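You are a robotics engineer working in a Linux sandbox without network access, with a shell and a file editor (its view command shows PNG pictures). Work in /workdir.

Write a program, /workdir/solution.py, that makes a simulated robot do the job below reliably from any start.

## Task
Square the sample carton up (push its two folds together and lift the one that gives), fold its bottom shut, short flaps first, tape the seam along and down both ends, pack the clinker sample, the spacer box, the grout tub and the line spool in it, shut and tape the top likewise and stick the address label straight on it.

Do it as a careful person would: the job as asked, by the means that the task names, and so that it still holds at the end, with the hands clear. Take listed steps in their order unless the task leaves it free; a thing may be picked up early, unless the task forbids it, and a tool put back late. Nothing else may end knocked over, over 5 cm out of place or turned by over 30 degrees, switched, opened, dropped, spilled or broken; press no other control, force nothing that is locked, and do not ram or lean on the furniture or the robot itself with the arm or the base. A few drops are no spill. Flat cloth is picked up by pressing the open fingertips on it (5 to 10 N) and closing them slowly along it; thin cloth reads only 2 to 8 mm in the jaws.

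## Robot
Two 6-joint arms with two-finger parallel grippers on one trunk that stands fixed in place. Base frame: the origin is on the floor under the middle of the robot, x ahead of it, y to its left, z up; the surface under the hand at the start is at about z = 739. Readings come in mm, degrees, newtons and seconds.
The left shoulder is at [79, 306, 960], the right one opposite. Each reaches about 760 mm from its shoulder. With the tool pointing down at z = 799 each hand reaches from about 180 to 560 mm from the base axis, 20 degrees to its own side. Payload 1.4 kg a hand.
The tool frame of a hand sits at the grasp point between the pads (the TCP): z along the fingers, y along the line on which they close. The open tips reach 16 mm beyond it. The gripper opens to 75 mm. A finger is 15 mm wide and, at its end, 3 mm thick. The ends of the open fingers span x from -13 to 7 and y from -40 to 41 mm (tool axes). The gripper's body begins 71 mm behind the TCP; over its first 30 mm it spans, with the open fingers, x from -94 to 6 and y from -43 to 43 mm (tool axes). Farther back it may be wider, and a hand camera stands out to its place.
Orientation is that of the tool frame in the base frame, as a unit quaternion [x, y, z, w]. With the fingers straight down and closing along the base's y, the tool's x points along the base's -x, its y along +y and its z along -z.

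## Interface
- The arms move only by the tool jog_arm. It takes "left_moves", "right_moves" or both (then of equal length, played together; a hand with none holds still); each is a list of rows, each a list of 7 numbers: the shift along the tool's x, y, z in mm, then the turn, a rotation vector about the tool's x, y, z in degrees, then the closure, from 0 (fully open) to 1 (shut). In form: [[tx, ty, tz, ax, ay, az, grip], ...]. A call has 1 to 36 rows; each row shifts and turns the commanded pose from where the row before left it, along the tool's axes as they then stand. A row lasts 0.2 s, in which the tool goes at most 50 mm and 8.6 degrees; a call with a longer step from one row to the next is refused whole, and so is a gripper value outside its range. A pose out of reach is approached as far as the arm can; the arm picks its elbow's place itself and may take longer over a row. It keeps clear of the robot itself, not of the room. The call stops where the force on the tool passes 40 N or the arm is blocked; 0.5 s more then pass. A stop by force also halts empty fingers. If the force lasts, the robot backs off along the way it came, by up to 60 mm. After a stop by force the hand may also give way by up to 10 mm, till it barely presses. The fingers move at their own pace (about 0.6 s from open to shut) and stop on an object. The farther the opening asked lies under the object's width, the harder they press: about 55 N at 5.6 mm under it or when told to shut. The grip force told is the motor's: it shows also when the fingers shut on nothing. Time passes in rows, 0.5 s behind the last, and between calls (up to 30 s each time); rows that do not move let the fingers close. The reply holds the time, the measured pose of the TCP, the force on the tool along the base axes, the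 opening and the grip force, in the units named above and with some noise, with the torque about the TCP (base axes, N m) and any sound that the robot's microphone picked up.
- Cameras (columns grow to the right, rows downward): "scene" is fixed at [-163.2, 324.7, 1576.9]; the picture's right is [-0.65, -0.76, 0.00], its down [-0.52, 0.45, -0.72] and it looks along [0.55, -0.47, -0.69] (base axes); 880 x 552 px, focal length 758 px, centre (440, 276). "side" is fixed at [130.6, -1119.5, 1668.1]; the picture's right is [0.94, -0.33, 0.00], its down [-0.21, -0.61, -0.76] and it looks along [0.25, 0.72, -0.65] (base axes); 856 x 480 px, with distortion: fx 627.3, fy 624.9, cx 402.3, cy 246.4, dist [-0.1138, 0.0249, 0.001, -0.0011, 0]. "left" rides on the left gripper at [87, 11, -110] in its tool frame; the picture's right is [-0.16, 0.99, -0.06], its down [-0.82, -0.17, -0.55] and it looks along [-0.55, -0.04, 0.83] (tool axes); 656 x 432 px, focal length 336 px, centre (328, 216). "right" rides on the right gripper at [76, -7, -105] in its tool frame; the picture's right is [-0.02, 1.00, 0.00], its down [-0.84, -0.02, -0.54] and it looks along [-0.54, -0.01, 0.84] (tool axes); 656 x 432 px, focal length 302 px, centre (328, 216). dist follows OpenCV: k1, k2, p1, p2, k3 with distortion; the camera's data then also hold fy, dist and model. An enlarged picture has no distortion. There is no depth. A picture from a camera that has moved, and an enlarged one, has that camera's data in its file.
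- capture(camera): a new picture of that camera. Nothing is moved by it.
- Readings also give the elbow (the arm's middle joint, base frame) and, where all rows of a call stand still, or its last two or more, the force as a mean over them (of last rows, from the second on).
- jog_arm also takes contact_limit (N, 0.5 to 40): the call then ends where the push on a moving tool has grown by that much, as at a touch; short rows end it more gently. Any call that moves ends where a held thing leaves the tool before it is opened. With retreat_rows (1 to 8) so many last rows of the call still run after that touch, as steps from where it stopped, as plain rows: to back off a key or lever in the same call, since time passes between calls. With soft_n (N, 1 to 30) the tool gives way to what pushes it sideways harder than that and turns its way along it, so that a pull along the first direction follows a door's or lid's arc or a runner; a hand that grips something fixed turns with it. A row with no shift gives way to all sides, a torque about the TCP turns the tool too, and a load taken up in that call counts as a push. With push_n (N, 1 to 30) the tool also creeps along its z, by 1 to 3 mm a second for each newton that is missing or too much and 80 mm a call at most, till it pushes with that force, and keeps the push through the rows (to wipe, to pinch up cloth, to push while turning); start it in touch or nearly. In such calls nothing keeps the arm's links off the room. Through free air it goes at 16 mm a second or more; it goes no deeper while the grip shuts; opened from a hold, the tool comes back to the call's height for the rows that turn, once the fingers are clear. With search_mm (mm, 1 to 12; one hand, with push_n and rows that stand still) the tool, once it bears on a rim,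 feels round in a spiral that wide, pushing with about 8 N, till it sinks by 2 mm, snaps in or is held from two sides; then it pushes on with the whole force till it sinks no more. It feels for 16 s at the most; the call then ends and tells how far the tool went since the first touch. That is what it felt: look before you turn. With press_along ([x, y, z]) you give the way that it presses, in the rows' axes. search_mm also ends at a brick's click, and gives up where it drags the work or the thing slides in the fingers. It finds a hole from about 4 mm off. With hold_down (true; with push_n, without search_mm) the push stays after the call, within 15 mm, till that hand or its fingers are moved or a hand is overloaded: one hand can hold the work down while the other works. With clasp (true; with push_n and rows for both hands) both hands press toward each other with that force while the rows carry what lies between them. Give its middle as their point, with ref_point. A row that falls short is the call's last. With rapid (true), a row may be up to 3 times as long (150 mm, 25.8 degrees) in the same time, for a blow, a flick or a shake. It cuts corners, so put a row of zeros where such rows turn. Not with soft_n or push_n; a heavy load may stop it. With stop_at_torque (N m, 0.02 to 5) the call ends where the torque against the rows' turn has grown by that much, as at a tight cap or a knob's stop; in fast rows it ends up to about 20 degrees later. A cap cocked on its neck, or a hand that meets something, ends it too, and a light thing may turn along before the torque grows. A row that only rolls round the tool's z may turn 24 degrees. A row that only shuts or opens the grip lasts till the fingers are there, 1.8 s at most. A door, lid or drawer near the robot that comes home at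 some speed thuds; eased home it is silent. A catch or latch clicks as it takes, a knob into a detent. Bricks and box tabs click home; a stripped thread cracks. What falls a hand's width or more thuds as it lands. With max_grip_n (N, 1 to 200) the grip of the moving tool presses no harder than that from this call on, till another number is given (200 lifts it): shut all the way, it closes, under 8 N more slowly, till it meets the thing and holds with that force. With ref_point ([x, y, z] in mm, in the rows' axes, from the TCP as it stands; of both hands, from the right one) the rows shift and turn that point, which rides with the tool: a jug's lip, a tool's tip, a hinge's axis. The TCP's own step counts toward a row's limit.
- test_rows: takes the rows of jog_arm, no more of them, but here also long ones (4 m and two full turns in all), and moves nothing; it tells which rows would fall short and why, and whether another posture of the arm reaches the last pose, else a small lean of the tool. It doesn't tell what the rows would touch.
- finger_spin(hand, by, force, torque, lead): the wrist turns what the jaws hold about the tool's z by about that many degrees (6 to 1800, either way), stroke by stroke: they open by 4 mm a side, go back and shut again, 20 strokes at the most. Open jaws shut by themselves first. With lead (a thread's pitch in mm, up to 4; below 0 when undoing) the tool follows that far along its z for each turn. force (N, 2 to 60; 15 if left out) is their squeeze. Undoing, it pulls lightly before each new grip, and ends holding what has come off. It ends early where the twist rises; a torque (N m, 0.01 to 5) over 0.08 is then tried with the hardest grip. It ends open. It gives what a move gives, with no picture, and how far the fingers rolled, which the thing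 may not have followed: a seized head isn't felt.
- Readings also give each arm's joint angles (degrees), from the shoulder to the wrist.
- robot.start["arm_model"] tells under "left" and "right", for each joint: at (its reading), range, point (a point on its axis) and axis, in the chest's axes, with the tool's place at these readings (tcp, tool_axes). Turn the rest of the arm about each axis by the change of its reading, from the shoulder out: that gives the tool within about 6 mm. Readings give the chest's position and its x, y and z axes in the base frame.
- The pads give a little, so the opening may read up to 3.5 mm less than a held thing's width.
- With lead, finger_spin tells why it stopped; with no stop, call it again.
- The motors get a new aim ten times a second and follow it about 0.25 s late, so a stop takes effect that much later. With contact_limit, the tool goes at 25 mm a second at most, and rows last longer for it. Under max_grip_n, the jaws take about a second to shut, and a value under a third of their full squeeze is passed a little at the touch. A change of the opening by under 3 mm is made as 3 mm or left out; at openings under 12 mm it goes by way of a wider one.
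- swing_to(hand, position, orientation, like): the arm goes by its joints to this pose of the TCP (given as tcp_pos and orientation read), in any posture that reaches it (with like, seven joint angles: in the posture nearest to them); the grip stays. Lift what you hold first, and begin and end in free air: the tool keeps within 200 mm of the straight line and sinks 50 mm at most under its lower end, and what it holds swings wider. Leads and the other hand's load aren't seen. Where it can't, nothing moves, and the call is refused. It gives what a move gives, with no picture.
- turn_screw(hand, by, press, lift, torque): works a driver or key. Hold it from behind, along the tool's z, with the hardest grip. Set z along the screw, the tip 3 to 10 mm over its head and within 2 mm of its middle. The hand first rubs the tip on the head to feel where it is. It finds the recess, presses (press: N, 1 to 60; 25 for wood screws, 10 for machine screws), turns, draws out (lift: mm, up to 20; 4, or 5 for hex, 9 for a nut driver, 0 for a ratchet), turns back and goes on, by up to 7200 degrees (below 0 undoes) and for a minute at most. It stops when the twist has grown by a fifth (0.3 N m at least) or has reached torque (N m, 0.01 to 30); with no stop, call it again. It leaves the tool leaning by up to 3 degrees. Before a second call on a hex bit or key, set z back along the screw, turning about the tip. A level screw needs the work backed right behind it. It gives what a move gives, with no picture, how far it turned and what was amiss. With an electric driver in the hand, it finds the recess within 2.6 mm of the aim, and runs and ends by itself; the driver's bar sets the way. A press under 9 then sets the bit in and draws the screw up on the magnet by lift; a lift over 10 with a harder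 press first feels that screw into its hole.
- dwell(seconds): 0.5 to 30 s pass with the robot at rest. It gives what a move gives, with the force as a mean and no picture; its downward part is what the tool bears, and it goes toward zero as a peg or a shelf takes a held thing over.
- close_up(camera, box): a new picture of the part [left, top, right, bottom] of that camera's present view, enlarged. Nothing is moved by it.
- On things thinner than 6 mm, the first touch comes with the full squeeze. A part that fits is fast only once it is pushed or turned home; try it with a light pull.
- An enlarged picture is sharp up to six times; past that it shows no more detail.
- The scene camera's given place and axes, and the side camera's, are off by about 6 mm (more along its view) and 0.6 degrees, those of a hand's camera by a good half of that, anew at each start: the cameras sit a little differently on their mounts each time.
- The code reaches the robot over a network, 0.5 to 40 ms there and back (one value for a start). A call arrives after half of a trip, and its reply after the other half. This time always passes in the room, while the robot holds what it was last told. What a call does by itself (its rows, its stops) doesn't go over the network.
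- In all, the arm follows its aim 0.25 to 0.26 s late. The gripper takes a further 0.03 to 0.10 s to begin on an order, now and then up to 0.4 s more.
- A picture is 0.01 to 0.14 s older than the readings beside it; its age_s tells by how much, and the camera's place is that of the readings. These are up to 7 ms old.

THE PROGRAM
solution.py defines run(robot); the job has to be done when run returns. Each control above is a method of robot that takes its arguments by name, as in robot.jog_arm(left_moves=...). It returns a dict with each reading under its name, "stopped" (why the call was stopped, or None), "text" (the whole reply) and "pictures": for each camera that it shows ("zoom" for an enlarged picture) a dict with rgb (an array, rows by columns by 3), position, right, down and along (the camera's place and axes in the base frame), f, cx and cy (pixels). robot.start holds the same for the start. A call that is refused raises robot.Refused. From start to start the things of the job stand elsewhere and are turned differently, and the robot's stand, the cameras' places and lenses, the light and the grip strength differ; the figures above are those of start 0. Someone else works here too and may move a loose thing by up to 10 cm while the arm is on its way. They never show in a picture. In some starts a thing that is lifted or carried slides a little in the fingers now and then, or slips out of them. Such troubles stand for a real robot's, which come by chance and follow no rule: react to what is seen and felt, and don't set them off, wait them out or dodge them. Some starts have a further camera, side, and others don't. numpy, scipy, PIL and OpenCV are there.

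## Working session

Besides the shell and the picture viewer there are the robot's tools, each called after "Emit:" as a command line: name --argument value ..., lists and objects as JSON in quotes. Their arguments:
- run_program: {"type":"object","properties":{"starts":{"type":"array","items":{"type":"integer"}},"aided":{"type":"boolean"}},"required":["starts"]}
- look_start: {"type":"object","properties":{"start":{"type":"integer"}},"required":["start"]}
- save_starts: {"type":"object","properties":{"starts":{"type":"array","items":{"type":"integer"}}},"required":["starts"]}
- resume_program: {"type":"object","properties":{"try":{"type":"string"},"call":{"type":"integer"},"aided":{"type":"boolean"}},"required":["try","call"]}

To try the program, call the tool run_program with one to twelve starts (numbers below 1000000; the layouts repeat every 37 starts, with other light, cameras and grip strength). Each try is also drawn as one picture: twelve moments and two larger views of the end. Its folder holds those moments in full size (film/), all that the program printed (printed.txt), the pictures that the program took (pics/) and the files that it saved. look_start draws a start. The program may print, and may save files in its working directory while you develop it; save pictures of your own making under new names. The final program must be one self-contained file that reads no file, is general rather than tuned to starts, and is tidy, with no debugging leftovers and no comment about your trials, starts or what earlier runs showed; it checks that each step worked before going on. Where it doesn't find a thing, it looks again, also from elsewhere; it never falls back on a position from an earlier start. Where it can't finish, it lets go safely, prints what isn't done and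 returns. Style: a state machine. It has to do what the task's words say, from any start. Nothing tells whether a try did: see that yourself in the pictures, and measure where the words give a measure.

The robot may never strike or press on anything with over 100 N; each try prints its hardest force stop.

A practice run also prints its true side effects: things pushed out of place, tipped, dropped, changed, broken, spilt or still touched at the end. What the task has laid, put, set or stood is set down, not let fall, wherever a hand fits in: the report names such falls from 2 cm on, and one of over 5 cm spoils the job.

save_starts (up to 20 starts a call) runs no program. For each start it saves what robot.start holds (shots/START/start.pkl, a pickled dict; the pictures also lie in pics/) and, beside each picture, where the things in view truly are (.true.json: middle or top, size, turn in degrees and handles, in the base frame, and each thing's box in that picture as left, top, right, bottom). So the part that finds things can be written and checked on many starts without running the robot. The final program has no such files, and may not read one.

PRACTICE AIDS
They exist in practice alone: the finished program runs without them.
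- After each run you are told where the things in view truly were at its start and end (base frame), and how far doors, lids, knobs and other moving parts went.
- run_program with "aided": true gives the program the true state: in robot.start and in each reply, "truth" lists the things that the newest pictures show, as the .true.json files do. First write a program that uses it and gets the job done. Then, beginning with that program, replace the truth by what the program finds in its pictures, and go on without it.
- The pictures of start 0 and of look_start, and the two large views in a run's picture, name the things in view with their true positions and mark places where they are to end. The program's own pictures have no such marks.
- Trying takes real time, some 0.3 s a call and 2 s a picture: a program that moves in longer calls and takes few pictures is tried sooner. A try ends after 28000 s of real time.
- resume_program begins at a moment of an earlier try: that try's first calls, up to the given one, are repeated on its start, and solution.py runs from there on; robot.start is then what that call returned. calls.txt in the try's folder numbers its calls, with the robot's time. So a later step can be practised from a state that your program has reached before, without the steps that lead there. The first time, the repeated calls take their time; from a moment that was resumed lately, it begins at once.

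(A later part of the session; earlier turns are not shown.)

```bash
cd /workdir && sed -n 1,370p src/k_job.py
```

```text
# ---------------------------------------------------------------- the job

WORK_PLACES = ((470, -225, 33), (485, -200, 35), (445, -250, 30))
HAND_OVER = vec(340, 20)
SLOTS = {"grout tub": (-12, -74), "line spool": (40, 72), "clinker sample": (-26, 22), "spacer box": (38, -8)}
STEPS = ("find the things", "square the carton up", "shut and tape the bottom", *(f"pack the {name}" for name in SLOTS),
         "shut and tape the top", "stick the label on", "put the tape gun back")


def swept(frame, xs, ys):
    """Balls that cover a rectangle on the bench."""
    x, y = (np.linspace(low + 20, high - 20, int(high - low) // 30) for low, high in (xs, ys))
    return carried(frame, np.array([(*point, 20, 20) for point in itertools.product(x, y)]))


def work_space(place):
    """The part of the bench that the carton and the hands need at a work place."""
    return np.vstack([swept(placed(*place), (-115, 120), (-150, 150)), swept(placed(*place), (-85, 0), (-230, -150)),
                      swept(placed(*place), (-40, 40), (140, 200))])


class Job:
    """The state machine: each state is a method that does and checks one step and returns the next state."""

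    def __init__(self, robot):
        self.rig = Rig(robot)
        self.left, self.right = self.rig.hands
        self.scene = Scene(self.rig)
        self.porter = Porter(self.rig, self.scene)
        self.work_place = self.gun_home = self.squaring = self.fork = self.twist = None
        self.to_do, self.rivals, self.pushes = list(STEPS), [], itertools.cycle(PUSHES)
        self.history, self.flaps_apart, self.strip = [], False, None

    def run(self):
        state = self.survey
        while self.to_do and self.count(self.recover) < 7 and self.count(state) < 30:
            self.history.append((self.to_do[0], state))
            try:
                state = state()
            except (Trouble, ValueError) as trouble:
                print(f"Trouble in trying to {self.to_do[0]}: {trouble}")
                state = self.recover
        for move in (self.let_go, *(functools.partial(hand.travel, REST[hand.side]) for hand in self.rig.hands)):
            with contextlib.suppress(Trouble):
                move()
        print("Not done: " + "; ".join(self.to_do) if self.to_do else "The carton is packed, taped and labelled.")

    def count(self, state, recent=0):
        """How often a state has been entered for the present step, at all or among some recent states."""
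        return self.history[-recent:].count((self.to_do[0], state))

    def step_done(self):
        del self.to_do[0]
        return self.decide

    def decide(self):
        """Choose the state that suits the carton and the next step."""
        carton, step = self.scene.carton, self.to_do[0]
        if self.scene.places[GUN][3]:
            return self.lay_gun
        if step == "square the carton up":
            return self.clear if carton.corner < 42 else self.step_done()
        if carton.lying:
            return self.stand
        if self.strip:
            return self.check_tape
        if carton.corner < 76 and not carton.sealed and carton.flaps.max() < 20:
            return self.true_up
        if step.startswith(("shut", "pack")) and self.astray():
            return self.realign
        if step.startswith("pack") and not carton.sealed:
            return self.tip_over
        if carton.flaps[:2].min() < 10 and not self.flaps_apart:
            return self.spread
        if step.startswith("shut"):
            return self.ready_gun
        if step == "stick the label on":
            return self.stick_label if len(self.left.load) else self.peel_label
        return self.pack if step.startswith("pack") else self.tidy

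    def recover(self):
        """Free the hands and see how things stand; an item that keeps making trouble has to wait for the others."""
        self.let_go()
        if self.to_do[0] == "find the things":
            return self.survey
        carton = self.inspect(shift=14, turn=6, corner=8 * (not self.scene.carton.sealed), flaps=3, rivals=self.rivals)
        self.rivals = []
        if carton.corner < 8:
            self.scene.note(CARTON, carton.place)
            self.find_flat_carton()
        if self.to_do[0].startswith("shut") and not carton.lying and not self.strip:
            self.scene.read_flaps()
        if self.to_do[0].startswith("pack") and self.count(self.recover) % 2 == 0:
            self.to_do.sort(key=lambda step, stuck=self.to_do[0]: (not step.startswith("pack"), step == stuck))
        return self.decide

    # ---- shared moves

    def let_go(self):
        for hand in self.rig.hands[::-1]:
            hand.back_off()
        if self.porter.under_way:
            self.porter.break_off()

    def astray(self):
        """Whether the carton is too far off the work place; with its long flaps down, only once that may have made trouble."""
        carton = self.scene.carton
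        miss = carton.place - self.work_place
        matters = carton.flaps[2:].min() < 45 or self.count(self.recover) > 0
        return matters and max(norm(miss[:2]) / 9, abs(miss[2]) / 2) > 1 + 0.3 * self.count(self.realign, 8)

    def watch(self, hand):
        """Stand by, looking at the carton."""
        post = self.scene.viewpoint(hand, self.scene.carton.frame[:3, 3], *((420, 50) if hand is self.right else (540, 0)))
        hand.travel(post, None if len(hand.load) else 75)

    def inspect(self, **doubts):
        for hand in self.rig.hands:
            self.watch(hand)
        self.right.move(self.right.aim)
        return self.follow(**doubts)

    def follow(self, **doubts):
        if not self.scene.track(**doubts):
            raise Trouble("the carton is not as expected")
        return self.scene.carton

    def find_flat_carton(self):
        for hand in self.rig.hands:
            self.watch(hand)
        return self.scene.locate(CARTON, self.right)

    def park(self, name, keep_out, suits=None):
        """Bring an item to the free place nearest to where both hands reach, of those that suit."""
        upright, grips = Carton(*self.work_place, False, False).blocks(), handling(name, self.scene.places[name]).grips

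        def stays_in_reach(place):
            return any(self.porter.pick_up(hand, name, grip, place, upright)[2] > 3 for grip in grips[::2] for hand in self.rig.hands)

        spots = sorted(itertools.product(range(240, 600, 15), range(-160, 440, 15)), key=lambda spot: norm(spot - HAND_OVER))
        places = ((*spot, yaw) for spot in spots for yaw in KINDS[name].yaws[::3])
        goals = list(itertools.islice(filter(suits or stays_in_reach, self.porter.free_places(name, places, keep_out)), 0, 24, 3))
        if not goals:
            raise Trouble(f"there is no room to set the {name} aside")
        hand = self.porter.bring(name, self.rig.hands, Site(goals))
        self.scene.locate(name, hand)
        hand.travel(REST[hand.side])

    def shift_gun(self, places):
        """Bring the gun to one of some places, or at least nearer if it has fallen where it cannot be taken up."""
        if self.porter.beyond_grasp(GUN, [self.right]):
            self.porter.haul(GUN, [self.right])
        elif goals := list(itertools.islice(places, 30)):
            self.porter.bring(GUN, [self.right], Site(goals))
            self.scene.locate(GUN, self.right)
        else:
            raise Trouble("there is no room for the tape gun")

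    # ---- states

    def survey(self):
        views = self.scene.survey()
        for name in KINDS:
            self.scene.find(name, views)
        for name in (CARTON, GUN, FEEDER, *LOADS):
            if name not in self.rig.things:
                self.scene.locate(name, self.right if name in (CARTON, GUN) else self.left)
        self.scene.review((CARTON, GUN, *LOADS))
        self.gun_home = self.scene.places[GUN][:3]

        def merit(place):
            space = work_space(place)
            footing = apply(inverse(self.scene.edge) @ placed(*place), (-84, END, 0))[0]
            crowd = sum(block_clearance(space, self.rig.things[name]) < 0 for name in (*LOADS, GUN))
            return min(footing + 10, block_clearance(space, self.rig.things[FEEDER]), 20) - 3 * crowd

        self.work_place = max(WORK_PLACES, key=merit)
        return self.step_done()

    def in_the_way(self, space):
        return [name for name in (*LOADS, GUN) if name in self.rig.things and block_clearance(space, self.rig.things[name]) < 5]

    def plan_squaring(self):
        """The plan for the nearest place at which the carton can be opened with the fewest things set aside."""
        here, going = self.scene.carton.place, self.in_the_way(work_space(self.work_place))
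        loose = [block for name in (*LOADS, GUN) if name not in going for block in self.rig.things[name]]
        places = sorted(itertools.product(range(425, 540, 20), range(-320, -40, 20), (here[2], *range(-20, 31, 10))),
                        key=lambda place: norm((place - here) * (1, 1, 2)))
        places, draws = [place for place in places if norm((place - here) * (1, 1, 2)) > 14], self.count(self.draw)

        def plans():
            for place in [here] * int(here[0] > 405) + places:
                footing = apply(inverse(self.scene.edge) @ placed(*place), [(-50, 110, 0), (-50, -270, 0)])[:, 0].min()
                plan = Squaring(self.rig, place, loose) if footing > (0 if place is here else 12) else None
                if plan and (plan.margin > max(2 - 2 * draws, -3) if place is here else plan.margin > 2 and plan.allows_drawing(here)):
                    yield plan

        return choose(itertools.islice(plans(), 15), lambda plan: -len(set(self.in_the_way(plan.space)) - set(going)),
                      "square the carton up", enough=-draws)

    def clear(self):
        """Set aside what lies where the hands or the carton have to go."""
        self.squaring = self.plan_squaring()
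        keep_out = np.vstack([work_space(self.work_place), self.squaring.space])
        crowd = sorted(self.in_the_way(keep_out), key=lambda name: -self.scene.places[name][1])
        if not crowd:
            return self.square if self.squaring.place is self.scene.carton.place else self.draw
        if crowd[0] == GUN:
            shifts = itertools.product(range(-150, 61, 15), range(-150, 1, 15), range(-30, 31, 15))
            self.shift_gun(self.porter.free_places(GUN, self.scene.places[GUN][:3] + sorted(shifts, key=norm), keep_out))
        else:
            self.park(crowd[0], keep_out)
        return self.clear

    def arrive(self, legs):
        """Bring hands (hand: legs) over the flat carton; tell whether it and the things round it still lie as they did."""
        for hand, way in legs.items():
            hand.travel(way["reach"][0], 0)
        moved = self.scene.carton.corner < 8 and self.scene.review((CARTON, GUN, *LOADS))
        if moved:
            self.find_flat_carton()
        return not moved

    def draw(self):
        """Draw the flat carton to the place where it is to be opened."""
        goal, legs = self.squaring.place, self.squaring.drawing(self.scene.carton.place)
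        if not legs or self.scene.carton.corner > 20:
            raise Trouble("there is no room to draw the carton")
        if not self.arrive(legs):
            return self.clear
        for hand, way in legs.items():
            hand.move(*way["reach"][1:], step=10)
        self.rig.move({hand: way["draw"] for hand, way in legs.items()}, step=9, hold=2)
        probe(self, 'drawn ' + ''.join(I((h.tool - h.aim.tool)[:3, 3]) for h in legs))
        self.rig.move({hand: way["leave"] for hand, way in legs.items()}, step=10)
        self.scene.note(CARTON, goal)
        self.find_flat_carton()
        print('  goal', I(goal))
        return self.clear

    def square(self):
        """Push the two folds together, lift the one that gives and lead it so far over that it springs back square."""
        plan, start, offsets = self.squaring, self.scene.carton.corner, []
        if not self.arrive({hand: plan.legs(hand) for hand in self.rig.hands}):
            return self.clear
        for hand in self.rig.hands:
            _, near, on_bench = plan.legs(hand)["reach"]
            hand.move(near, step=15)
            hand.settle()
            hand.move(on_bench.tool, on_bench, step=5, hold=2)
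            offsets.append((hand.tool - on_bench.tool)[2, 3] * Z)
        higher, harder = next(self.pushes) if start < 8 else (0, 0.6)
        near, stop = plan.legs(self.left, offsets[0])["aim"]
        self.left.move(near, step=5)
        self.left.settle()
        self.left.move(stop, hold=1)
        offsets = vec(*offsets) + (self.left.tool - stop.tool)[:3, 3] @ plan.folds[:3, 0] * X + [0 * Z, higher * Z]
        left, right = (plan.legs(hand, offset, harder, start) for hand, offset in zip(self.rig.hands, offsets))
        self.rivals = [plan.carton(corner) for corner in range(2, 93, 15)]
        self.right.move(*right["aim"], step=5)
        height = right["creep"][-1].tool[2, 3]
        for tolerance in np.linspace(0.7, 1.5, 8):
            right = plan.legs(self.right, offsets[1], harder, start)
            self.right.move(*right["creep"], step=5, hold=1)
            error = self.right.tool[2, 3] - height
            print('  creep %.1f' % error)
            if abs(error) < tolerance:
                break
            offsets[1] -= 0.7 * error * Z
        for stop, push in zip(left["open"], right["open"]):
            self.rig.move({self.left: [stop], self.right: [push]}, step=6)
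            excess = norm(apply(self.left.tool - self.right.tool, TIP)) - norm(apply(stop.tool - push.tool, TIP))
            seen_push(self, excess)
            if excess < -30:
                raise Trouble("a fingertip slid off its fold")
        probe(self, 'span %.1f' % excess)
        if excess > 5:
            self.rig.move({self.left: left["undo"], self.right: right["undo"]}, step=8)
            raise Trouble("neither fold gave")
        self.rig.move({self.left: left["rise"], self.right: right["rise"]}, step=9)
        self.scene.note_carton(plan.carton(90))
        if (self.right.aim.tool - self.right.tool)[2, 3] > 20:
            raise Trouble("a fingertip slid off its fold")
        self.left.move(*left["leave"], step=10)
        self.left.travel(REST["left"])
        self.right.move(*right["over"], step=9, hold=20)
        probe(self, 'over')
        self.right.move(*right["leave"], step=9)
        if self.inspect(shift=10, turn=3, corner=8, rivals=self.rivals[3:6]).corner < 42:
            raise Trouble("the carton did not open")
        self.rivals = []
        return self.step_done()

    def stand(self):
        """Pinch the upper flap of the lying carton and roll the carton upright at the work place."""
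        carton, space = self.scene.carton, work_space(self.work_place)
        self.scene.review(LOADS)
        for name in set(self.in_the_way(space)) - {GUN}:
            self.park(name, space)
        upright = Carton(*self.work_place, False, carton.sealed, carton.corner)
        self.rivals = [carton, upright]
        options = {self.right: ((20, 30, 40, 50), (0, 8, 16, 24), (0, 20, -20, 35, -35), (0, 40, -30), (0, 180)),
                   self.left: ((20, 30, 40), (0,), (45, 55), (55,), (0,))}
        ways = ((hand, raising(carton, upright, y, aside, roll, droop, lean))
                for hand in options for droop, lean, aside, y, roll in itertools.product(*options[hand]))

        def score(way):
            hand, path = way
            margin = hand.margin(path[:2], self.rig.obstacles("backdrop"), 75)
            return margin if margin < -3 else min(margin, hand.margin(path[2:], self.rig.obstacles("backdrop", CARTON), 50))

        hand, path = choose(ways, score, "stand the carton up", enough=10)
        hand.other.travel(REST[hand.other.side])
        hand.travel(path[0], 75)
        hand.move(path[1], step=10)
        hand.settle()
        hand.grip(0, 10, hold=5)
        probe(self, 'light')
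        hand.move(*path[2:5], step=10)
        self.pinch(hand, widest=15)
        hand.move(*path[5:-1], step=15, hold=2)
        hand.grip(50, hold=2)
        self.scene.note_carton(upright)
        hand.move(path[-1], step=12)
        self.flaps_apart = False
        self.inspect(shift=12, turn=5, corner=0 if carton.sealed else 10, flaps=4)
        self.rivals = []
        return self.decide

    def realign(self):
        """Bring the upright carton back to the work place."""
        carton = self.scene.carton
        goal = carton.moved(self.work_place)
        if carton.flaps[2:].min() < 45:
            self.tow(carton, goal)
        else:
            self.clasp(lambda hand: (shoving(hand, carton.frame, goal.frame, lean) for lean in (50, 65, 80, 35)), "shift the carton")
        self.scene.note_carton(goal)
        self.inspect(shift=10, turn=4, corner=0 if carton.sealed else 4, flaps=4)
        return self.decide

    def tow(self, carton, goal):
        """Draw the carton by one of its long flaps."""
        blocks = self.rig.obstacles("backdrop", CARTON)
        drag = 0.5 * sum(weight for name, (_, weight) in LOADS.items() if f"pack the {name}" not in self.to_do)
        grips = ((self.right, 0, 0), (self.right, 0, 20), (self.right, -20, 35), (self.left, 20, 60), (self.right, -80, 55))
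        ways = ((hand, towing(hand, carton.frame, goal.frame, drag, way, carton.flaps[k], *grip))
                for hand, *grip in grips for way, k in ((-1, FRONT), (1, BACK)) if carton.flaps[k] < 45)

        def score(way):
            hand, legs = way
            return min(hand.margin(whole(legs), blocks, 50), hand.margin(legs["reach"], carton.blocks()[:2], 50))

        hand, legs = choose(ways, score, "draw the carton to its place", 10)
        self.watch(hand.other)
        hand.reach(legs["reach"], 50)
        self.pinch(hand)
        hand.move(*legs["draw"], step=9, turn=4, hold=2)
        hand.grip(40, hold=2)
        hand.leave(legs["leave"])

    def clasp(self, ways, purpose):
        """Move the carton between both hands, each of which takes one of its ways."""
        legs = {hand: hand.choose(ways(hand), purpose, 75) for hand in self.rig.hands[::-1]}
        for hand in legs:
            hand.reach(legs[hand]["reach"], 75)
        for leg in ("clasp", "lead", "leave"):
            self.rig.move({hand: way[leg] for hand, way in legs.items()}, step=9, turn=6, hold=2)
```

```bash
cd /workdir && sed -n 370,709p src/k_job.py
```

```text
            self.rig.move({hand: way[leg] for hand, way in legs.items()}, step=9, turn=6, hold=2)
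            probe(self, leg)

    def pinch(self, *hands, widest=6):
        for hand in hands:
            hand.jaws = 0
        self.rig.move({hand: [hand.aim] for hand in hands}, hold=3, max_grip_n=200.0)
        if not all(1.2 < hand.width < widest for hand in hands):
            raise Trouble("the fingers did not get the flap")

    def bend(self, targets):
        self.left.move(*targets, step=8, turn=5, hold=2)
        if not 1.2 < self.left.width < 8 or gap(self.left.tool, self.left.aim.tool)[0] > 20:
            raise Trouble("the flap does not follow the left hand")

    def unpinch(self, legs):
        self.left.jaws = 24
        self.left.move(*legs["open"], hold=2)
        self.left.leave(legs["leave"], 10)

    def gun_room(self, place):
        """How well the gun can be taken up for work from a place; a hand that has to lean far counts against it."""
        tool, _, room = self.porter.pick_up(self.right, GUN, WORKING_GRIP, place)
        return room - 20 * (abs(tool[2, 1]) > 0.2)

    def lay_gun(self):
        """Lay a gun that has come to stand upright on its side again."""
        hand, gun = self.right, placed(*self.scene.places[GUN][:3])
        ways = (toppling(hand, gun, pointing(hand.bearing(gun[:3, 3]) + aside, pitch, roll))
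                for pitch, aside, roll in itertools.product((0, 15, 30, 45), (0, -30, 30), (0, 90, -90, 180)))

        def score(legs):
            return min(hand.margin(whole(legs), self.rig.obstacles("backdrop", GUN), 0), hand.margin(legs["reach"], self.rig.things[GUN], 0))

        legs = choose(ways, score, "lay the tape gun down", 8, -8)
        hand.reach(legs["reach"], 0)
        hand.move(*legs["push"], step=5, hold=2)
        hand.leave(legs["leave"])
        self.scene.note(GUN, (*apply(gun, 85 * Y)[:2], heading(gun[:, 0]), 0))
        self.scene.locate(GUN, hand)
        return self.decide

    def ready_gun(self):
        """Turn the gun on the bench, if need be, so that the hand can take it the right way round."""
        here = self.scene.places[GUN][:3]
        if self.gun_room(here) > 8:
            return self.fold_short
        turns = [turn for turn in range(-180, 180, 10) if -20 < wrap(here[2] + turn) < 130]
        shifts = itertools.product(range(-210, 121, 30), range(-180, 151, 30), turns)
        places = self.porter.free_places(GUN, here + sorted(shifts, key=norm), work_space(self.work_place))
        self.shift_gun(place for place in places if self.gun_room(place) > 14 and self.gun_room(place - 6 * Z) > 14)
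        return self.ready_gun

    def lead_long_flaps(self, way, purpose):
        """Pinch a long flap with each hand and lead both through the legs of a way."""
        (left, right), carton = self.rig.hands, self.scene.carton
        grips = {left: ((20, 60), (10, 64), (10, 68), (50, 62)), right: ((-10, 10), (-10, 20), (-10, 30), (-40, 20))}
        legs = {hand: hand.choose((way(hand, carton, *grip) for grip in grips[hand]), purpose, 40) for hand in grips}

        def both(leg):
            return {hand: legs[hand][leg] for hand in legs}

        for hand in legs:
            hand.reach(legs[hand]["reach"], 40)
        self.pinch(left, right)
        self.rig.move(both("press"), step=6, turn=4, hold=14)
        probe(self, 'apart')
        self.rig.move(both("ease"), step=8, hold=1)
        left.jaws = right.jaws = 30
        self.rig.move({hand: [hand.aim] for hand in legs}, hold=2)
        self.rig.move(both("leave"), step=12)

    def true_up(self):
        """Square up an upright carton that has sprung back too far."""
        self.lead_long_flaps(shearing, "true the carton up")
        self.scene.note_carton(Carton(*self.scene.carton.place, False, False, 86))
        self.watch(self.right)
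        self.inspect(shift=10, turn=5, corner=8, flaps=4)
        return self.decide

    def spread(self):
        """Bend the long flaps apart, so that they stay clear of the short ones and of what is packed."""
        self.lead_long_flaps(spreading, "spread the flaps")
        self.scene.expect({FRONT: -8, BACK: -8})
        self.watch(self.right)
        self.inspect(shift=8, turn=3, corner=0 if self.scene.carton.sealed else 4, flaps=4)
        self.flaps_apart = True
        return self.decide

    def fold_short(self):
        """Fold a short flap that still stands, so far down that it stays low."""
        hand, carton = self.right, self.scene.carton
        if carton.flaps[:2].min() > 58:
            return self.hold_shut if carton.flaps.min() > 72 else self.fold_long
        k = int(carton.flaps[1] <= 58)
        legs = hand.choose((short_fold(hand, carton.frame, 1 - 2 * k, carton.flaps[k], pitch) for pitch in (15, 20, 10, 30, 40)),
                           "fold a short flap", 40)
        self.watch(self.left)
        hand.reach(legs["reach"], 50)
        self.pinch(hand)
        hand.move(*legs["fold"], step=8, turn=5)
        for (*_, hand.jaws), aim in zip(UNPINCHING, legs["open"]):
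            hand.move(aim, step=12, turn=7)
        hand.move(*legs["press"], step=8, hold=10)
        probe(self, 'pressed')
        hand.move(*legs["leave"], step=12)
        self.scene.expect({k: 70})
        if self.inspect(shift=10, turn=4, corner=4, flaps=3, unknown=[k]).flaps[k] < 10:
            self.flaps_apart = False
        return self.decide

    def fold_long(self):
        """Fold the long flaps with the left hand while the right one keeps down what is shut."""
        left, right = self.rig.hands
        carton = self.scene.carton
        back, front = (left.choose((long_fold(left, carton.frame, way, carton.flaps[k], pitch) for pitch in (72, 78, 84, 90)),
                                   "fold a long flap", 40) for way, k in ((1, BACK), (-1, FRONT)))
        iron = right.choose((ironing(right, carton.frame, lean) for lean in (14, 20, 26, 32, 38)), "keep the short flaps down")
        keep = right.choose((keeping(right, carton.frame, lean) for lean in (0, 4, 8, 12, 16, 24)), "keep the long flaps down", 45)
        left.reach(back["reach"], 40)
        self.pinch(left)
        right.travel(iron["reach"][0], 0)
        if carton.flaps[2:].max() < 22:
            right.move(*iron["reach"][1:], step=12, hold=2)
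            probe(self, 'iron')
            self.bend(back["begin"])
            right.move(*iron["leave"], step=20)
        self.bend(back["fold"])
        right.move(*keep["reach"], step=12)
        probe(self, 'back')
        self.unpinch(back)
        right.move(*keep["back"], step=8)
        self.scene.expect({LEFT: 90, RIGHT: 90, BACK: 90})
        left.reach(front["reach"], 40)
        self.pinch(left)
        self.bend(front["begin"])
        self.bend(front["fold"])
        probe(self, 'front')
        right.move(*keep["lift"], step=10)
        right.jaws = 45
        right.move(*keep["spread"], step=8, hold=1)
        right.settle()
        right.move(*keep["both"], step=8, hold=1)
        probe(self, 'both')
        self.unpinch(front)
        probe(self, 'out')
        right.move(*keep["shut"], step=8, hold=1)
        probe(self, 'shut')
        self.scene.expect({FRONT: 90})
        return self.hold_shut

    def hold_shut(self):
        """Take both long flaps over with the left hand, so that the right one is free for the gun."""
        left, right = self.rig.hands
        box = self.follow(shift=10, corner=2).frame
        self.fork = left.choose((forking(left, box, pitch) for pitch in (45, 52, 60)), "hold the long flaps", 49, [right.aim])
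        left.reach(self.fork["reach"], 49)
        for aim in self.fork["press"]:
            left.move(aim, step=10)
        right.leave([right.aim.tool, shifted(right.aim.tool, 15 * Z)])
        self.watch(right)
        if self.follow(unknown=(FRONT, BACK)).flaps.min() < 72:
            raise Trouble("the long flaps are not shut")
        self.scene.expect({FRONT: 90, BACK: 90})
        return self.tape

    def tape(self):
        """Tape the seam from the right wall to the left one; halfway the left hand makes room and holds a corner."""
        left, right = self.rig.hands
        gun = self.porter.approach(GUN, lambda: self.porter.plan(GUN, [right], Site([self.scene.places[GUN]]), [WORKING_GRIP]))
        gun = self.porter.take(gun)
        skew = np.clip(0.7 * (self.work_place[2] - self.scene.carton.place[2]), -2, 4)
        right.travel(taping(right, self.scene.carton.frame, gun.grip, skew)["reach"][0], step=25)
        right.settle()
        box, grip = self.follow().frame, self.porter.true_grip(gun)
        legs = taping(right, box, grip, skew)
        holds = (pressing(left, box, spot, pointing(yaw, pitch, roll), 13 if self.scene.carton.sealed else 16)
                 for spot, pitch, yaw, roll in itertools.product(((60, 82), (64, 88), (70, 98)), (68, 75), (-122, -129), (-70, -50)))
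        hold = left.choose(holds, "hold the carton for taping", 0, [aim for leg in list(legs)[4:] for aim in legs[leg]])
        right.move(legs["reach"][-1], step=15)
        right.settle()
        heard = right.move(*legs["stick"], step=8, hold=5)
        probe(self, 'stick')
        if "rip" not in heard and not any("rip" in right.move(aim, step=6, hold=3) for aim in legs["urge"]):
            raise Trouble("the tape did not take")
        heard = right.move(*legs["begin"], step=6, turn=4)
        if gap(right.tool, right.aim.tool)[0] > 28:
            raise Trouble("the gun is caught")
        left.leave(self.fork["leave"])
        left.reach(hold["reach"], 0)
        for aim in hold["press"]:
            left.move(aim, step=10)
        heard += right.move(*legs["along"], step=7, turn=4)
        self.tape_end(box, grip, skew)
        self.strip = "broken" if "snap" in heard else "whole"
        right.move(*legs["leave"], step=15)
        try:
            left.leave(hold["leave"])
        except Trouble:
            self.unhook(apply(hold["leave"][0].tool, TIP))
        left.travel(REST["left"])
        self.porter.put(gun._replace(put=gun.put @ inverse(gun.grip) @ self.porter.true_grip(gun)), 30)
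        return self.check_tape

    def tape_end(self, box, grip, skew):
        """Roll over the left edge and down the wall, pulling harder where the gun stays behind, and cut the tape."""
        hand, roller, drag = self.right, apply(inverse(grip), ROLLER + 29 * Z), 0.4
        for leg, way in (("edge", box[:3, 1]), ("end", -Z)):
            hand.move(*taping(hand, box, grip, skew, drag)[leg], step=5, turn=4, hold=1)
            for _ in range(3):
                distance, force = hand.lag(roller, way)
                probe(self, '%s lag %.0f' % (leg, distance))
                if distance < 4:
                    break
                drag = min(drag + force, 8)
                hand.move(taping(hand, box, grip, skew, drag)[leg][-1], step=7, turn=4, hold=1)
        for aim in taping(hand, box, grip, skew, drag)["cut"]:
            heard = hand.move(aim, step=8, turn=3, hold=1)
            probe(self, 'cut')
            if "snap" in heard:
                break

    def unhook(self, tip):
        """Free a left fingertip that has dug into the card, by raising the hand steeply about it."""
        left, right = self.rig.hands
        ways = ({"leave": [touching(left, tip + up * Z, pointing(left.bearing(tip) + aside, pitch, roll)) for up in (12, 50)]}
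                for pitch, aside, roll in itertools.product((15, 30), (-30, 0), (-60, -30, 0)))
        right.move(shifted(right.aim.tool, -120 * Y))
        left.leave(left.choose(ways, "free the fingertip")["leave"], 8)

    def check_tape(self):
        """Look at the new strip, also from the right, where no fixed camera may see it."""
        wall = self.scene.carton.wall(RIGHT)
        view = self.scene.look(self.right, wall[:3, 3], 280, heading(-wall[:3, 0]) - self.right.bearing(wall[:3, 3]) - 15, 50)
        self.inspect()
        self.scene.views.append(view)
        strip, self.strip = self.strip, None
        if strip == "broken" or not all(self.scene.tape_shows()):
            raise Trouble("the tape does not lie along the seam and down both ends")
        return self.step_done()

    def tip_over(self):
        """Clasp the carton by its end walls and roll it onto its back, short of the feeder."""
        carton = self.scene.carton
        x, y = carried(inverse(carton.frame), outline(self.rig.things[FEEDER])).T[:2]
        pull = np.clip(280 - x[y < 150].min(initial=999), 144, 180)
        leans = sorted(itertools.product((35, 50, 65, 80), (0, 10, 20, 30, 42)), key=lambda lean: lean[1] - lean[0])
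        lying = Carton(*apply(carton.frame, (6, 22, 0))[:2], carton.place[2], True, True, carton.corner)
        self.rivals = [carton, lying]
        self.clasp(lambda hand: (tipping(hand, carton.frame, pull, *lean) for lean in leans), "tip the carton over")
        self.scene.note_carton(lying)
        self.inspect(shift=12, turn=5, flaps=3)
        return self.stand

    def pack(self):
        """Put the next item into its place in the carton, by way of the middle of the bench if it is out of reach."""
        name, carton = self.to_do[0].removeprefix("pack the "), self.scene.carton
        if all(abs(apply(inverse(carton.frame), (*self.scene.places[name][:2], 0))[:2]) < (80, 110)):
            return self.step_done()
        slot, tries = carton.frame[:3, :2] @ SLOTS[name], min(self.count(self.pack), 5)
        site = Site([carton.place + slot + 90 * Z], 8.0, (200 * Z - slot / 3, 120 * Z, 48 * Z), -10.0, 6.0)
        hands = self.rig.hands[::-1]
        holds = sorted(((self.porter.stance(hand, name, grip, site)[2], hand, grip) for hand in hands
                        for grip in handling(name, self.scene.places[name]).grips), key=lambda hold: -min(hold[0], site.enough))
        least = max(min(holds[0][0], 3) - 2 * tries, -3)

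        def handy(place):
            return any(room > least + 1 and self.porter.pick_up(hand, name, grip, place)[2] > 6 - tries
                       for room, hand, grip in holds[:4 * tries])

        if self.porter.plan(name, hands, site).margin < least:
            self.park(name, outline(carton.blocks()), handy)
        self.porter.bring(name, hands, site)
        self.scene.track()
        return self.step_done()

    def peel_label(self):
        """Peel the label off the feeder, held so that it can be laid along the seam."""
        left, box = self.left, self.scene.carton.frame
        self.scene.look(left, vec(*self.scene.places[FEEDER][:2], 75), 280)
        self.scene.locate(FEEDER, left)
        twists = [rot(roll * Z) @ rot(aside * Y) for aside in (0, -20, 20, -40, 40) for roll in (-90, 90)]
        ways = ((peeling(left, self.scene.places[FEEDER], pitch, twist), twist) for twist in twists for pitch in (72, 80, 64, 56))

        def score(way):
            return min(left.margin(whole(way[0]), self.rig.obstacles("backdrop", FEEDER), 26),
                       left.margin(whole(laying(left, box, 64, way[1])), self.rig.obstacles("backdrop", CARTON), 0))

        legs, self.twist = choose(ways, score, "take the label", 10)
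        left.reach(legs["reach"], 26)
        left.grip(0, hold=3)
        left.carry(string_of_balls(30 * Z, 110 * Z, 35, 3))
        left.move(*legs["peel"], step=6)
        return self.stick_label

    def stick_label(self):
        """Lay the label beside the seam, hold it down while the left hand draws out, and dab it on."""
        left, right = self.rig.hands
        box = self.scene.carton.frame
        left.travel(laying(left, box, 64, self.twist)["reach"][0], step=20)
        left.carry()
        left.settle()
        self.scene.views = self.scene.glance(box[:3, 3], 260)
        held = self.scene.label_place(box @ HELD_LABEL, (5, 5, 5, 5, 2, 4))
        if not held:
            raise Trouble("the label is not in the left hand")
        spot = box @ placed(*LABEL, -held[2]) @ pose(-held[0] * X)
        lay = left.choose((laying(left, spot, pitch, self.twist) for pitch in (64, 58, 70)), "lay the label")
        left.move(*lay["reach"], *lay["lay"], step=6)
        left.settle()
        probe(self, 'laid', True)
        axes = choose((pointing(yaw, pitch, roll) for pitch in (20, 35) for yaw in (50, 0, 90) for roll in (50, 0, -50)),
                      lambda axes: right.margin(whole(pressing(right, box, LABEL, axes, 0)), self.rig.obstacles("backdrop", CARTON), 0),
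                      "press the label")
        press = pressing(right, box, (LABEL[0], -20), axes, 12)
        right.reach(press["reach"], 0)
        right.move(*press["press"], step=8)
        left.jaws = 15
        left.move(*lay["open"], hold=3)
        left.leave(lay["leave"], 7)
        self.watch(left)
        right.move(*press["leave"], step=12)
        for y in range(-50, 51, 20):
            right.move(*whole(pressing(right, box, (LABEL[0], y), axes, 6)), step=14)
        box = self.inspect().frame
        if not self.scene.label_shows():
            raise Trouble("the label is not on the carton")
        stuck = self.scene.label_place(box @ pose((*LABEL, TOP + 1)), (8, 8, 0, 0, 0, 4))
        if stuck and abs(stuck[2]) > 8:
            print(f"The label lies {abs(stuck[2]):.0f} degrees askew.")
        return self.step_done()

    def tidy(self):
        """Put the gun back where it lay."""
        miss = self.scene.places[GUN][:3] - self.gun_home
        if norm(miss[:2]) < 25 and abs(wrap(miss[2])) < 12:
            return self.step_done()
        shifts = itertools.product(range(-20, 21, 10), range(-20, 21, 10), (0, -8, 8))
        self.shift_gun(iter(self.gun_home + sorted(shifts, key=norm)))
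        return self.tidy
```

```bash
cd /workdir && cat src/f_find.py src/g_things.py
```

```text
# ---------------------------------------------------------------- finding things

COLOURS = {  # hue, its tolerance, least and most saturation, least and most brightness
    "blue": (212, 30, 0.3, 1.2, 0.15, 1.2), "green": (135, 40, 0.3, 1.2, 0.1, 1.2),
    "yellow": (52, 14, 0.55, 1.2, 0.4, 1.2), "orange": (27, 15, 0.45, 1.2, 0.35, 1.2),
    "red": (0, 15, 0.55, 1.2, 0.3, 1.2), "brick": (355, 24, 0.25, 0.75, 0.15, 0.9),
    "white": (0, 999, -0.2, 0.28, 0.55, 1.2), "dark": (0, 999, -0.2, 0.45, -0.2, 0.48),
    "salmon": (19, 20, 0.25, 1.2, 0.5, 1.2),
}


def likeness(rgb, colour):
    """How well pixels match a named colour, from 0 to 1."""
    hue, tolerance, *limits = COLOURS[colour]
    h, s, v = cv2.cvtColor(np.float32(rgb).reshape(-1, 1, 3) / 255, cv2.COLOR_RGB2HSV)[:, 0].T
    inside = np.min([s - limits[0], limits[1] - s, v - limits[2], limits[3] - v], axis=0)
    return (np.exp(-(wrap(h - hue) / tolerance) ** 4 / 2) * np.clip(0.5 + inside / 0.16, 0, 1)).reshape(rgb.shape[:-1])


def contrasts(rgb):
    """Colours in a space where equal steps are about equally telling."""
    mix = np.float32([[0.33, 0.33, 0.33], [1.4, -1.4, 0], [0.45, 0.45, -0.9]])
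    return cv2.transform(cv2.log(np.float32(rgb).reshape(len(rgb), -1, 3) + 30), mix).reshape(rgb.shape)


def edge_marks(block, spacing):
    """Points along a block's edges, in units of its half size, and the edges' directions there."""
    if block.rounding:
        angles = np.linspace(0, 360, max(8, int(8 * block.rounding / spacing)), endpoint=False)
        return np.array([[(cos(a), sin(a), z), (-sin(a), cos(a), 0)] for z in (-1, 1) for a in angles]).swapaxes(0, 1)
    marks = []
    for axis, half in enumerate(block.half):
        count = int(2 * half / spacing)
        marks += [[np.roll(((2 * k + 1) / count - 1, *corner), axis), np.roll(X, axis)]
                  for corner in itertools.product((-1, 1), repeat=2) for k in range(count)]
    return np.reshape(marks, (-1, 2, 3)).swapaxes(0, 1)


def top_of(block):
    return np.abs(block.frame[2, :3]) @ block.half + block.frame[2, 3]


def from_above(views, height, others):
    """The bench at one height as seen from straight above: a grid of points and the views' median colour at each."""
    grid, screens = bench_grid(height, 2), [block for block in others if top_of(block) > 95]
    layers = np.full((len(views), *grid.shape), 999, np.int16)
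    for layer, view in zip(layers, views):
        seen = view.shows(grid) & (view.scale(grid) < 2.4)
        if screens and seen.any():
            seen[seen] = ~np.any([block.hides(grid[seen], view.frame[:3, 3]) for block in screens], axis=0)
        layer[seen] = view.colours(grid)[seen]
    middle = np.maximum((layers < 999).sum(0) - 1, 0) // 2
    return grid, np.take_along_axis(np.sort(layers, axis=0), middle[None], 0)[0] % 999


def scan(shape, sizes, yaws, views, allowed, others=()):
    """The likeliest places (x, y, yaw) of a shape, by the outline and the colours of its top."""
    blocks = shape(0, 0, 0, *sizes)
    tops = [top_of(block) for block in blocks]
    blocks = [block for block, top in zip(blocks, tops) if top > max(tops) - 14]
    grid, picture = from_above(views, max(tops) - 2, others)
    along_x, along_y = np.gradient(cv2.GaussianBlur(contrasts(picture), (0, 0), 0.8), axis=(0, 1))
    edges = ((along_x + 1j * along_y) ** 2).sum(2) / ((along_x ** 2 + along_y ** 2).sum(2) + 0.025 ** 2)
    edges = [cv2.GaussianBlur(np.float32(part), (0, 0), 1.5) for part in (edges.real, edges.imag)]
    outline, directions, patches = [], [], []
    for block in blocks:
        marks, along = edge_marks(block, 3)
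        up = marks @ block.frame[2, :3] > 0.95
        outline.append(apply(block.frame, marks[up] * block.half))
        directions.append(along[up] @ block.frame[:2, :3].T @ (1, 1j))
        if block.colour:
            patches.append((apply(block.frame, 0.83 * marks[up] * block.half), likeness(picture, block.colour)))

    def gathered(field, points, weights, yaw):
        cells = np.rint(points @ rot(yaw * Z)[:2].T / 2).astype(int)
        reach = np.abs(cells).max()
        kernel = np.zeros((2 * reach + 1, 2 * reach + 1), np.float32)
        np.add.at(kernel, tuple((cells + reach).T), weights / len(points))
        return cv2.filter2D(np.float32(field), -1, kernel, borderType=cv2.BORDER_CONSTANT)

    scores = []
    for yaw in yaws:
        across = -(np.concatenate(directions) * complex(cos(yaw), sin(yaw))) ** 2
        score = sum(gathered(part, np.vstack(outline), weights, yaw) for part, weights in zip(edges, (across.real, across.imag)))
        for points, field in patches:
            score *= 0.05 + gathered(field, points, 1.0, yaw)
        scores.append(score)
    best, places = np.max(scores, axis=0) * allowed(grid), []
    least = 0.6 * best.max()
    while len(places) < 3 and best.max() > least:
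        cell = np.unravel_index(best.argmax(), best.shape)
        places.append((*grid[cell][:2], yaws[np.argmax([score[cell] for score in scores])]))
        best[np.linalg.norm(grid - grid[cell], axis=2) < 25] = 0
    return places


def in_sight(view, points, blocks):
    seen = view.shows(points)
    for block in blocks:
        seen &= ~block.hides(points, view.frame[:3, 3])
    return seen


def colour_share(block, views, others):
    """How much of the rim of a block's top has the block's colour in the views."""
    marks = edge_marks(block, 8)[0]
    points = apply(block.frame, marks[marks[:, 2] > 0.95] * block.half * (0.83, 0.83, 1))
    return np.hstack([0.2, *(likeness(view.colours(points), block.colour)[in_sight(view, points, others)] for view in views)]).mean()


def edge_profiles(view, pixels, along, across, reach):
    """For each pixel, how clearly an edge of its direction shows at each step across it, from 0 to 1."""
    steps = np.arange(-reach - 1, reach + 2, dtype=np.float32)[:, None]
    lines = np.float32(pixels)[:, None] + steps * np.float32(across)[:, None]
    changes = []
    for offset in (-4, -2, 0, 2, 4):
        colours = contrasts(sample(view.rgb, lines + offset * np.float32(along)[:, None]))
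        changes.append(colours[:, 2:] - colours[:, :-2])
    strength = np.sqrt((np.mean(changes, axis=0) ** 2).sum(2))
    peaks = (strength == ndimage.maximum_filter1d(strength, 3)) * sample(view.open, lines[:, 1:-1], cv2.INTER_NEAREST)
    doubt = 0.025 ** 2 + 4 * np.median(strength, axis=1, keepdims=True) ** 2 + 3 * np.var(changes, axis=0).sum(2)
    return peaks * strength ** 2 / (strength ** 2 + doubt)


def fit(shape, guess, spread, views, others=()):
    """The parameters near a guess at which a shape's edges lie best on the views' edges, and how well (0 to 1)."""
    random = np.random.default_rng(0)
    guess, spread = np.asarray(guess, float), np.asarray(spread, float)
    free = np.diag(spread)[spread > 0]
    marks = [edge_marks(block, 16) for block in shape(*guess)]

    def points_at(x):
        return np.vstack([apply(block.frame, mark[0] * block.half) for block, mark in zip(shape(*(guess + x @ free)), marks)])

    x, scatter, quality = np.zeros(len(free)), np.eye(len(free)), 0.0
    for _ in range(3):
        blocks, points = shape(*(guess + x @ free)), points_at(x)
        directions = np.vstack([mark[1] @ block.frame[:3, :3].T for block, mark in zip(blocks, marks)])
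        moved = np.array([points + directions] + [points_at(x + 0.01 * e) for e in np.eye(len(x))])
        parts = []
        for view in views:
            pixels = view.project(points)
            shifts = view.project(moved) - pixels
            seen = in_sight(view, points, [*blocks, *others]) & (np.linalg.norm(shifts[0], axis=1) * view.scale(points) > 0.3)
            if seen.any():
                step = np.maximum(1, 0.8 / view.scale(points[seen]))[:, None]
                along = unit(shifts[0, seen])
                across = along[:, ::-1] * (1, -1)
                parts.append(((view, pixels[seen], along * step, across * step), (shifts[1:, seen] * across / step).sum(2) / 0.01))
        if not parts:
            break
        slopes = np.hstack([part[1] for part in parts])
        reach = int(np.clip(2.5 * np.linalg.norm(scatter @ slopes, axis=0).max(), 14, 60))
        profiles = np.vstack([edge_profiles(*part[0], reach) for part in parts])
        middles = np.arange(len(profiles)) * profiles.shape[1] + reach
        shift, scatter = np.zeros(len(x)), np.vstack([scatter, 0.15 * np.eye(len(x))])
        for _ in range(7):
            width = 2 * int(np.clip(0.35 * np.linalg.norm(scatter @ slopes, axis=0).mean(), 1, 6)) + 1
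            soft = ndimage.uniform_filter1d(ndimage.maximum_filter1d(profiles, width), width)
            soft[:, [0, -1]] = 0
            trials = shift + random.normal(size=(400, len(scatter))) @ scatter
            offsets = np.clip(np.rint(trials @ slopes), -reach, reach).astype(int)
            hits = soft.ravel()[middles + offsets].sum(1)
            best = trials[np.argsort(((x + trials) ** 2).sum(1) - hits)[:30]]
            shift, quality = best.mean(0), hits.max() / (len(profiles) + 5)
            scatter = 1.2 * (best - shift) / math.sqrt(len(best))
        x += shift
    return guess + x @ free, quality


# ---------------------------------------------------------------- the things

def placed(x, y, yaw, z=0.0):
    return pose((x, y, z), rot(yaw * Z))


def cuboid(colour, x, y, yaw, length, width, height):
    return [Block(placed(x, y, yaw, height / 2), (length, width, height), colour)]


def drum(colour, core, share, x, y, yaw, diameter, height):
    """A cylinder whose top shows a smaller circle."""
    return [Block(placed(x, y, yaw, height / 2), (diameter, height), colour),
            Block(placed(x, y, yaw, height - 1), (share * diameter, 2), core)]


HANDLE, ROLLER = vec(-128, -28, 0), vec(106, -59, 0)


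def tape_gun(x, y, yaw, upright):
    """The gun on its side or upright, by the middle of its roll; x points from the handle toward the head."""
    frame = placed(x, y, yaw, 58) @ pose(axes=rot(-6 * Y) @ rot(90 * X)) if upright else placed(x, y, yaw, 29)
    return [Block(frame, (108, 48), "orange"), Block(frame, (75, 50), "red"),
            Block(frame @ pose(HANDLE), (120, 19, 30), "red"), Block(frame @ pose(ROLLER), (24, 52), "dark")]


def handle_turns(place, views):
    """The gun's round roll fits at any turn; these are its places with about the turn at which the views show its red handle."""
    def redness(yaw):
        roll, _, handle, _ = tape_gun(*place[:2], yaw, place[3])
        points = apply(handle.frame, np.outer(range(-50, 51, 10), X)) + np.outer((-40, 0, 40), rot(yaw * Z)[:, 1])[:, None]
        total = 0.0
        for view in views:
            rgb = view.colours(points)
            redder = np.clip(vec(-1, 2, -1) @ contrasts(rgb)[..., 1], 0, 1)
            total += np.mean(redder * (likeness(rgb[1], "red") > 0.15) * in_sight(view, points[1], [roll]))
        return total

    turn = max(range(-180, 180, 4), key=lambda turn: redness(place[2] + turn) if turn else 0.4 + 1.5 * redness(place[2]))
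    return [(*place[:2], wrap(place[2] + turn + more), place[3]) for more in range(-10, 11, 5) if turn or not more]


def gun_balls():
    """The gun as balls in its own frame."""
    return np.vstack([[(27 * cos(a), 27 * sin(a), 0, 29) for a in range(0, 360, 45)],
                      string_of_balls(HANDLE - 48 * X, HANDLE + 48 * X, 14, 5),
                      string_of_balls(ROLLER - 16 * Z, ROLLER + 16 * Z, 12, 3), [(72, -36, 0, 22)]])


def feeder(x, y, yaw):
    """The label feeder, by the middle of its label; x points from the label's free end into the feeder."""
    return [Block(placed(x, y, yaw, 75), (115, 77, 1), "white"),
            Block(placed(x, y, yaw, 37) @ pose(30 * X), (109, 118, 74), "dark")]


def bench_edge(x, y, yaw):
    return [Block(placed(x, y, yaw), (1, 900, 1))]


LEFT, RIGHT, FRONT, BACK = range(4)


class Carton:
    """The carton's shape. Its frame sits in the middle of the tube: z to the end in work, y to the left wall.

    Flaps are listed left, right, front, back; 0 degrees is in line with the wall and 90 is shut.
    """

    def __init__(self, x, y, yaw, lying, sealed, corner=90.0, flaps=(0, 0, 0, 0)):
        self.place, self.lying, self.sealed, self.corner, self.flaps = vec(x, y, yaw), lying, sealed, corner, vec(*flaps)
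        self.across = vec(sin(corner), -cos(corner), 0)
        if lying:
            self.frame = placed(x, y, yaw, 4) @ pose(axes=rot(-90 * Y)) @ pose(80 * self.across)
        else:
            self.frame = placed(x, y, yaw, 54.5 if sealed else 130.5)

    def moved(self, place):
        return Carton(*place, self.lying, self.sealed, self.corner, self.flaps)

    def wall(self, k):
        """The frame in the middle of a wall: x outward, z as the carton's."""
        side = vec(-self.across[1], self.across[0], 0)
        middle, outward = ((110 * Y, side), (-110 * Y, -side), (-80 * self.across, -X), (80 * self.across, X))[k]
        return self.frame @ pose(middle + 2 * outward, axes_zx(Z, outward))

    def flap(self, k, angle, end=1):
        length, hinge = (154, 46.5) if k < 2 else (214, 50.5)
        return Block(self.wall(k) @ pose((-2, 0, end * hinge), rot(-end * angle * Y)) @ pose((2, 0, end * 40)), (4, length, 80))

    def blocks(self):
        """The flaps in work, the walls, and the other flaps unless it stands on them shut."""
        return ([self.flap(k, angle) for k, angle in enumerate(self.flaps)]
                + [Block(self.wall(k), (4, 160, 93) if k < 2 else (4, 220, 101)) for k in range(4)]
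                + [self.flap(k, 90 * self.sealed, -1) for k in range(4) if self.lying or not self.sealed])


def flat_carton(x, y, yaw):
    return Carton(x, y, yaw, True, False, 2).blocks()


def on_its_side(sizes):
    return sizes[[0, 2, 1]]


Kind = collections.namedtuple("Kind", "shape sizes yaws tipped", defaults=(None,))
HALF_TURN = range(0, 180, 10)
KINDS = {
    "sample carton": Kind(flat_carton, (), range(-60, 61, 2)),
    "label feeder": Kind(feeder, (), range(-48, 49, 6)),
    "tape gun": Kind(tape_gun, (0,), range(-180, 180, 3), lambda upright: 1 - upright),
    "spare roll": Kind(functools.partial(drum, "orange", None, 0.74), (103, 49), [0]),
    "crayon pack": Kind(functools.partial(cuboid, "yellow"), (151, 60, 22), HALF_TURN),
    "grout tub": Kind(functools.partial(drum, "blue", "blue", 0.82), (54, 38), [0]),
    "line spool": Kind(functools.partial(drum, None, "salmon", 0.8), (52, 37), [0]),
    "spacer box": Kind(functools.partial(cuboid, "green"), (80, 48, 35), HALF_TURN, on_its_side),
    "clinker sample": Kind(functools.partial(cuboid, "brick"), (115, 52, 25), HALF_TURN, on_its_side),
}
```

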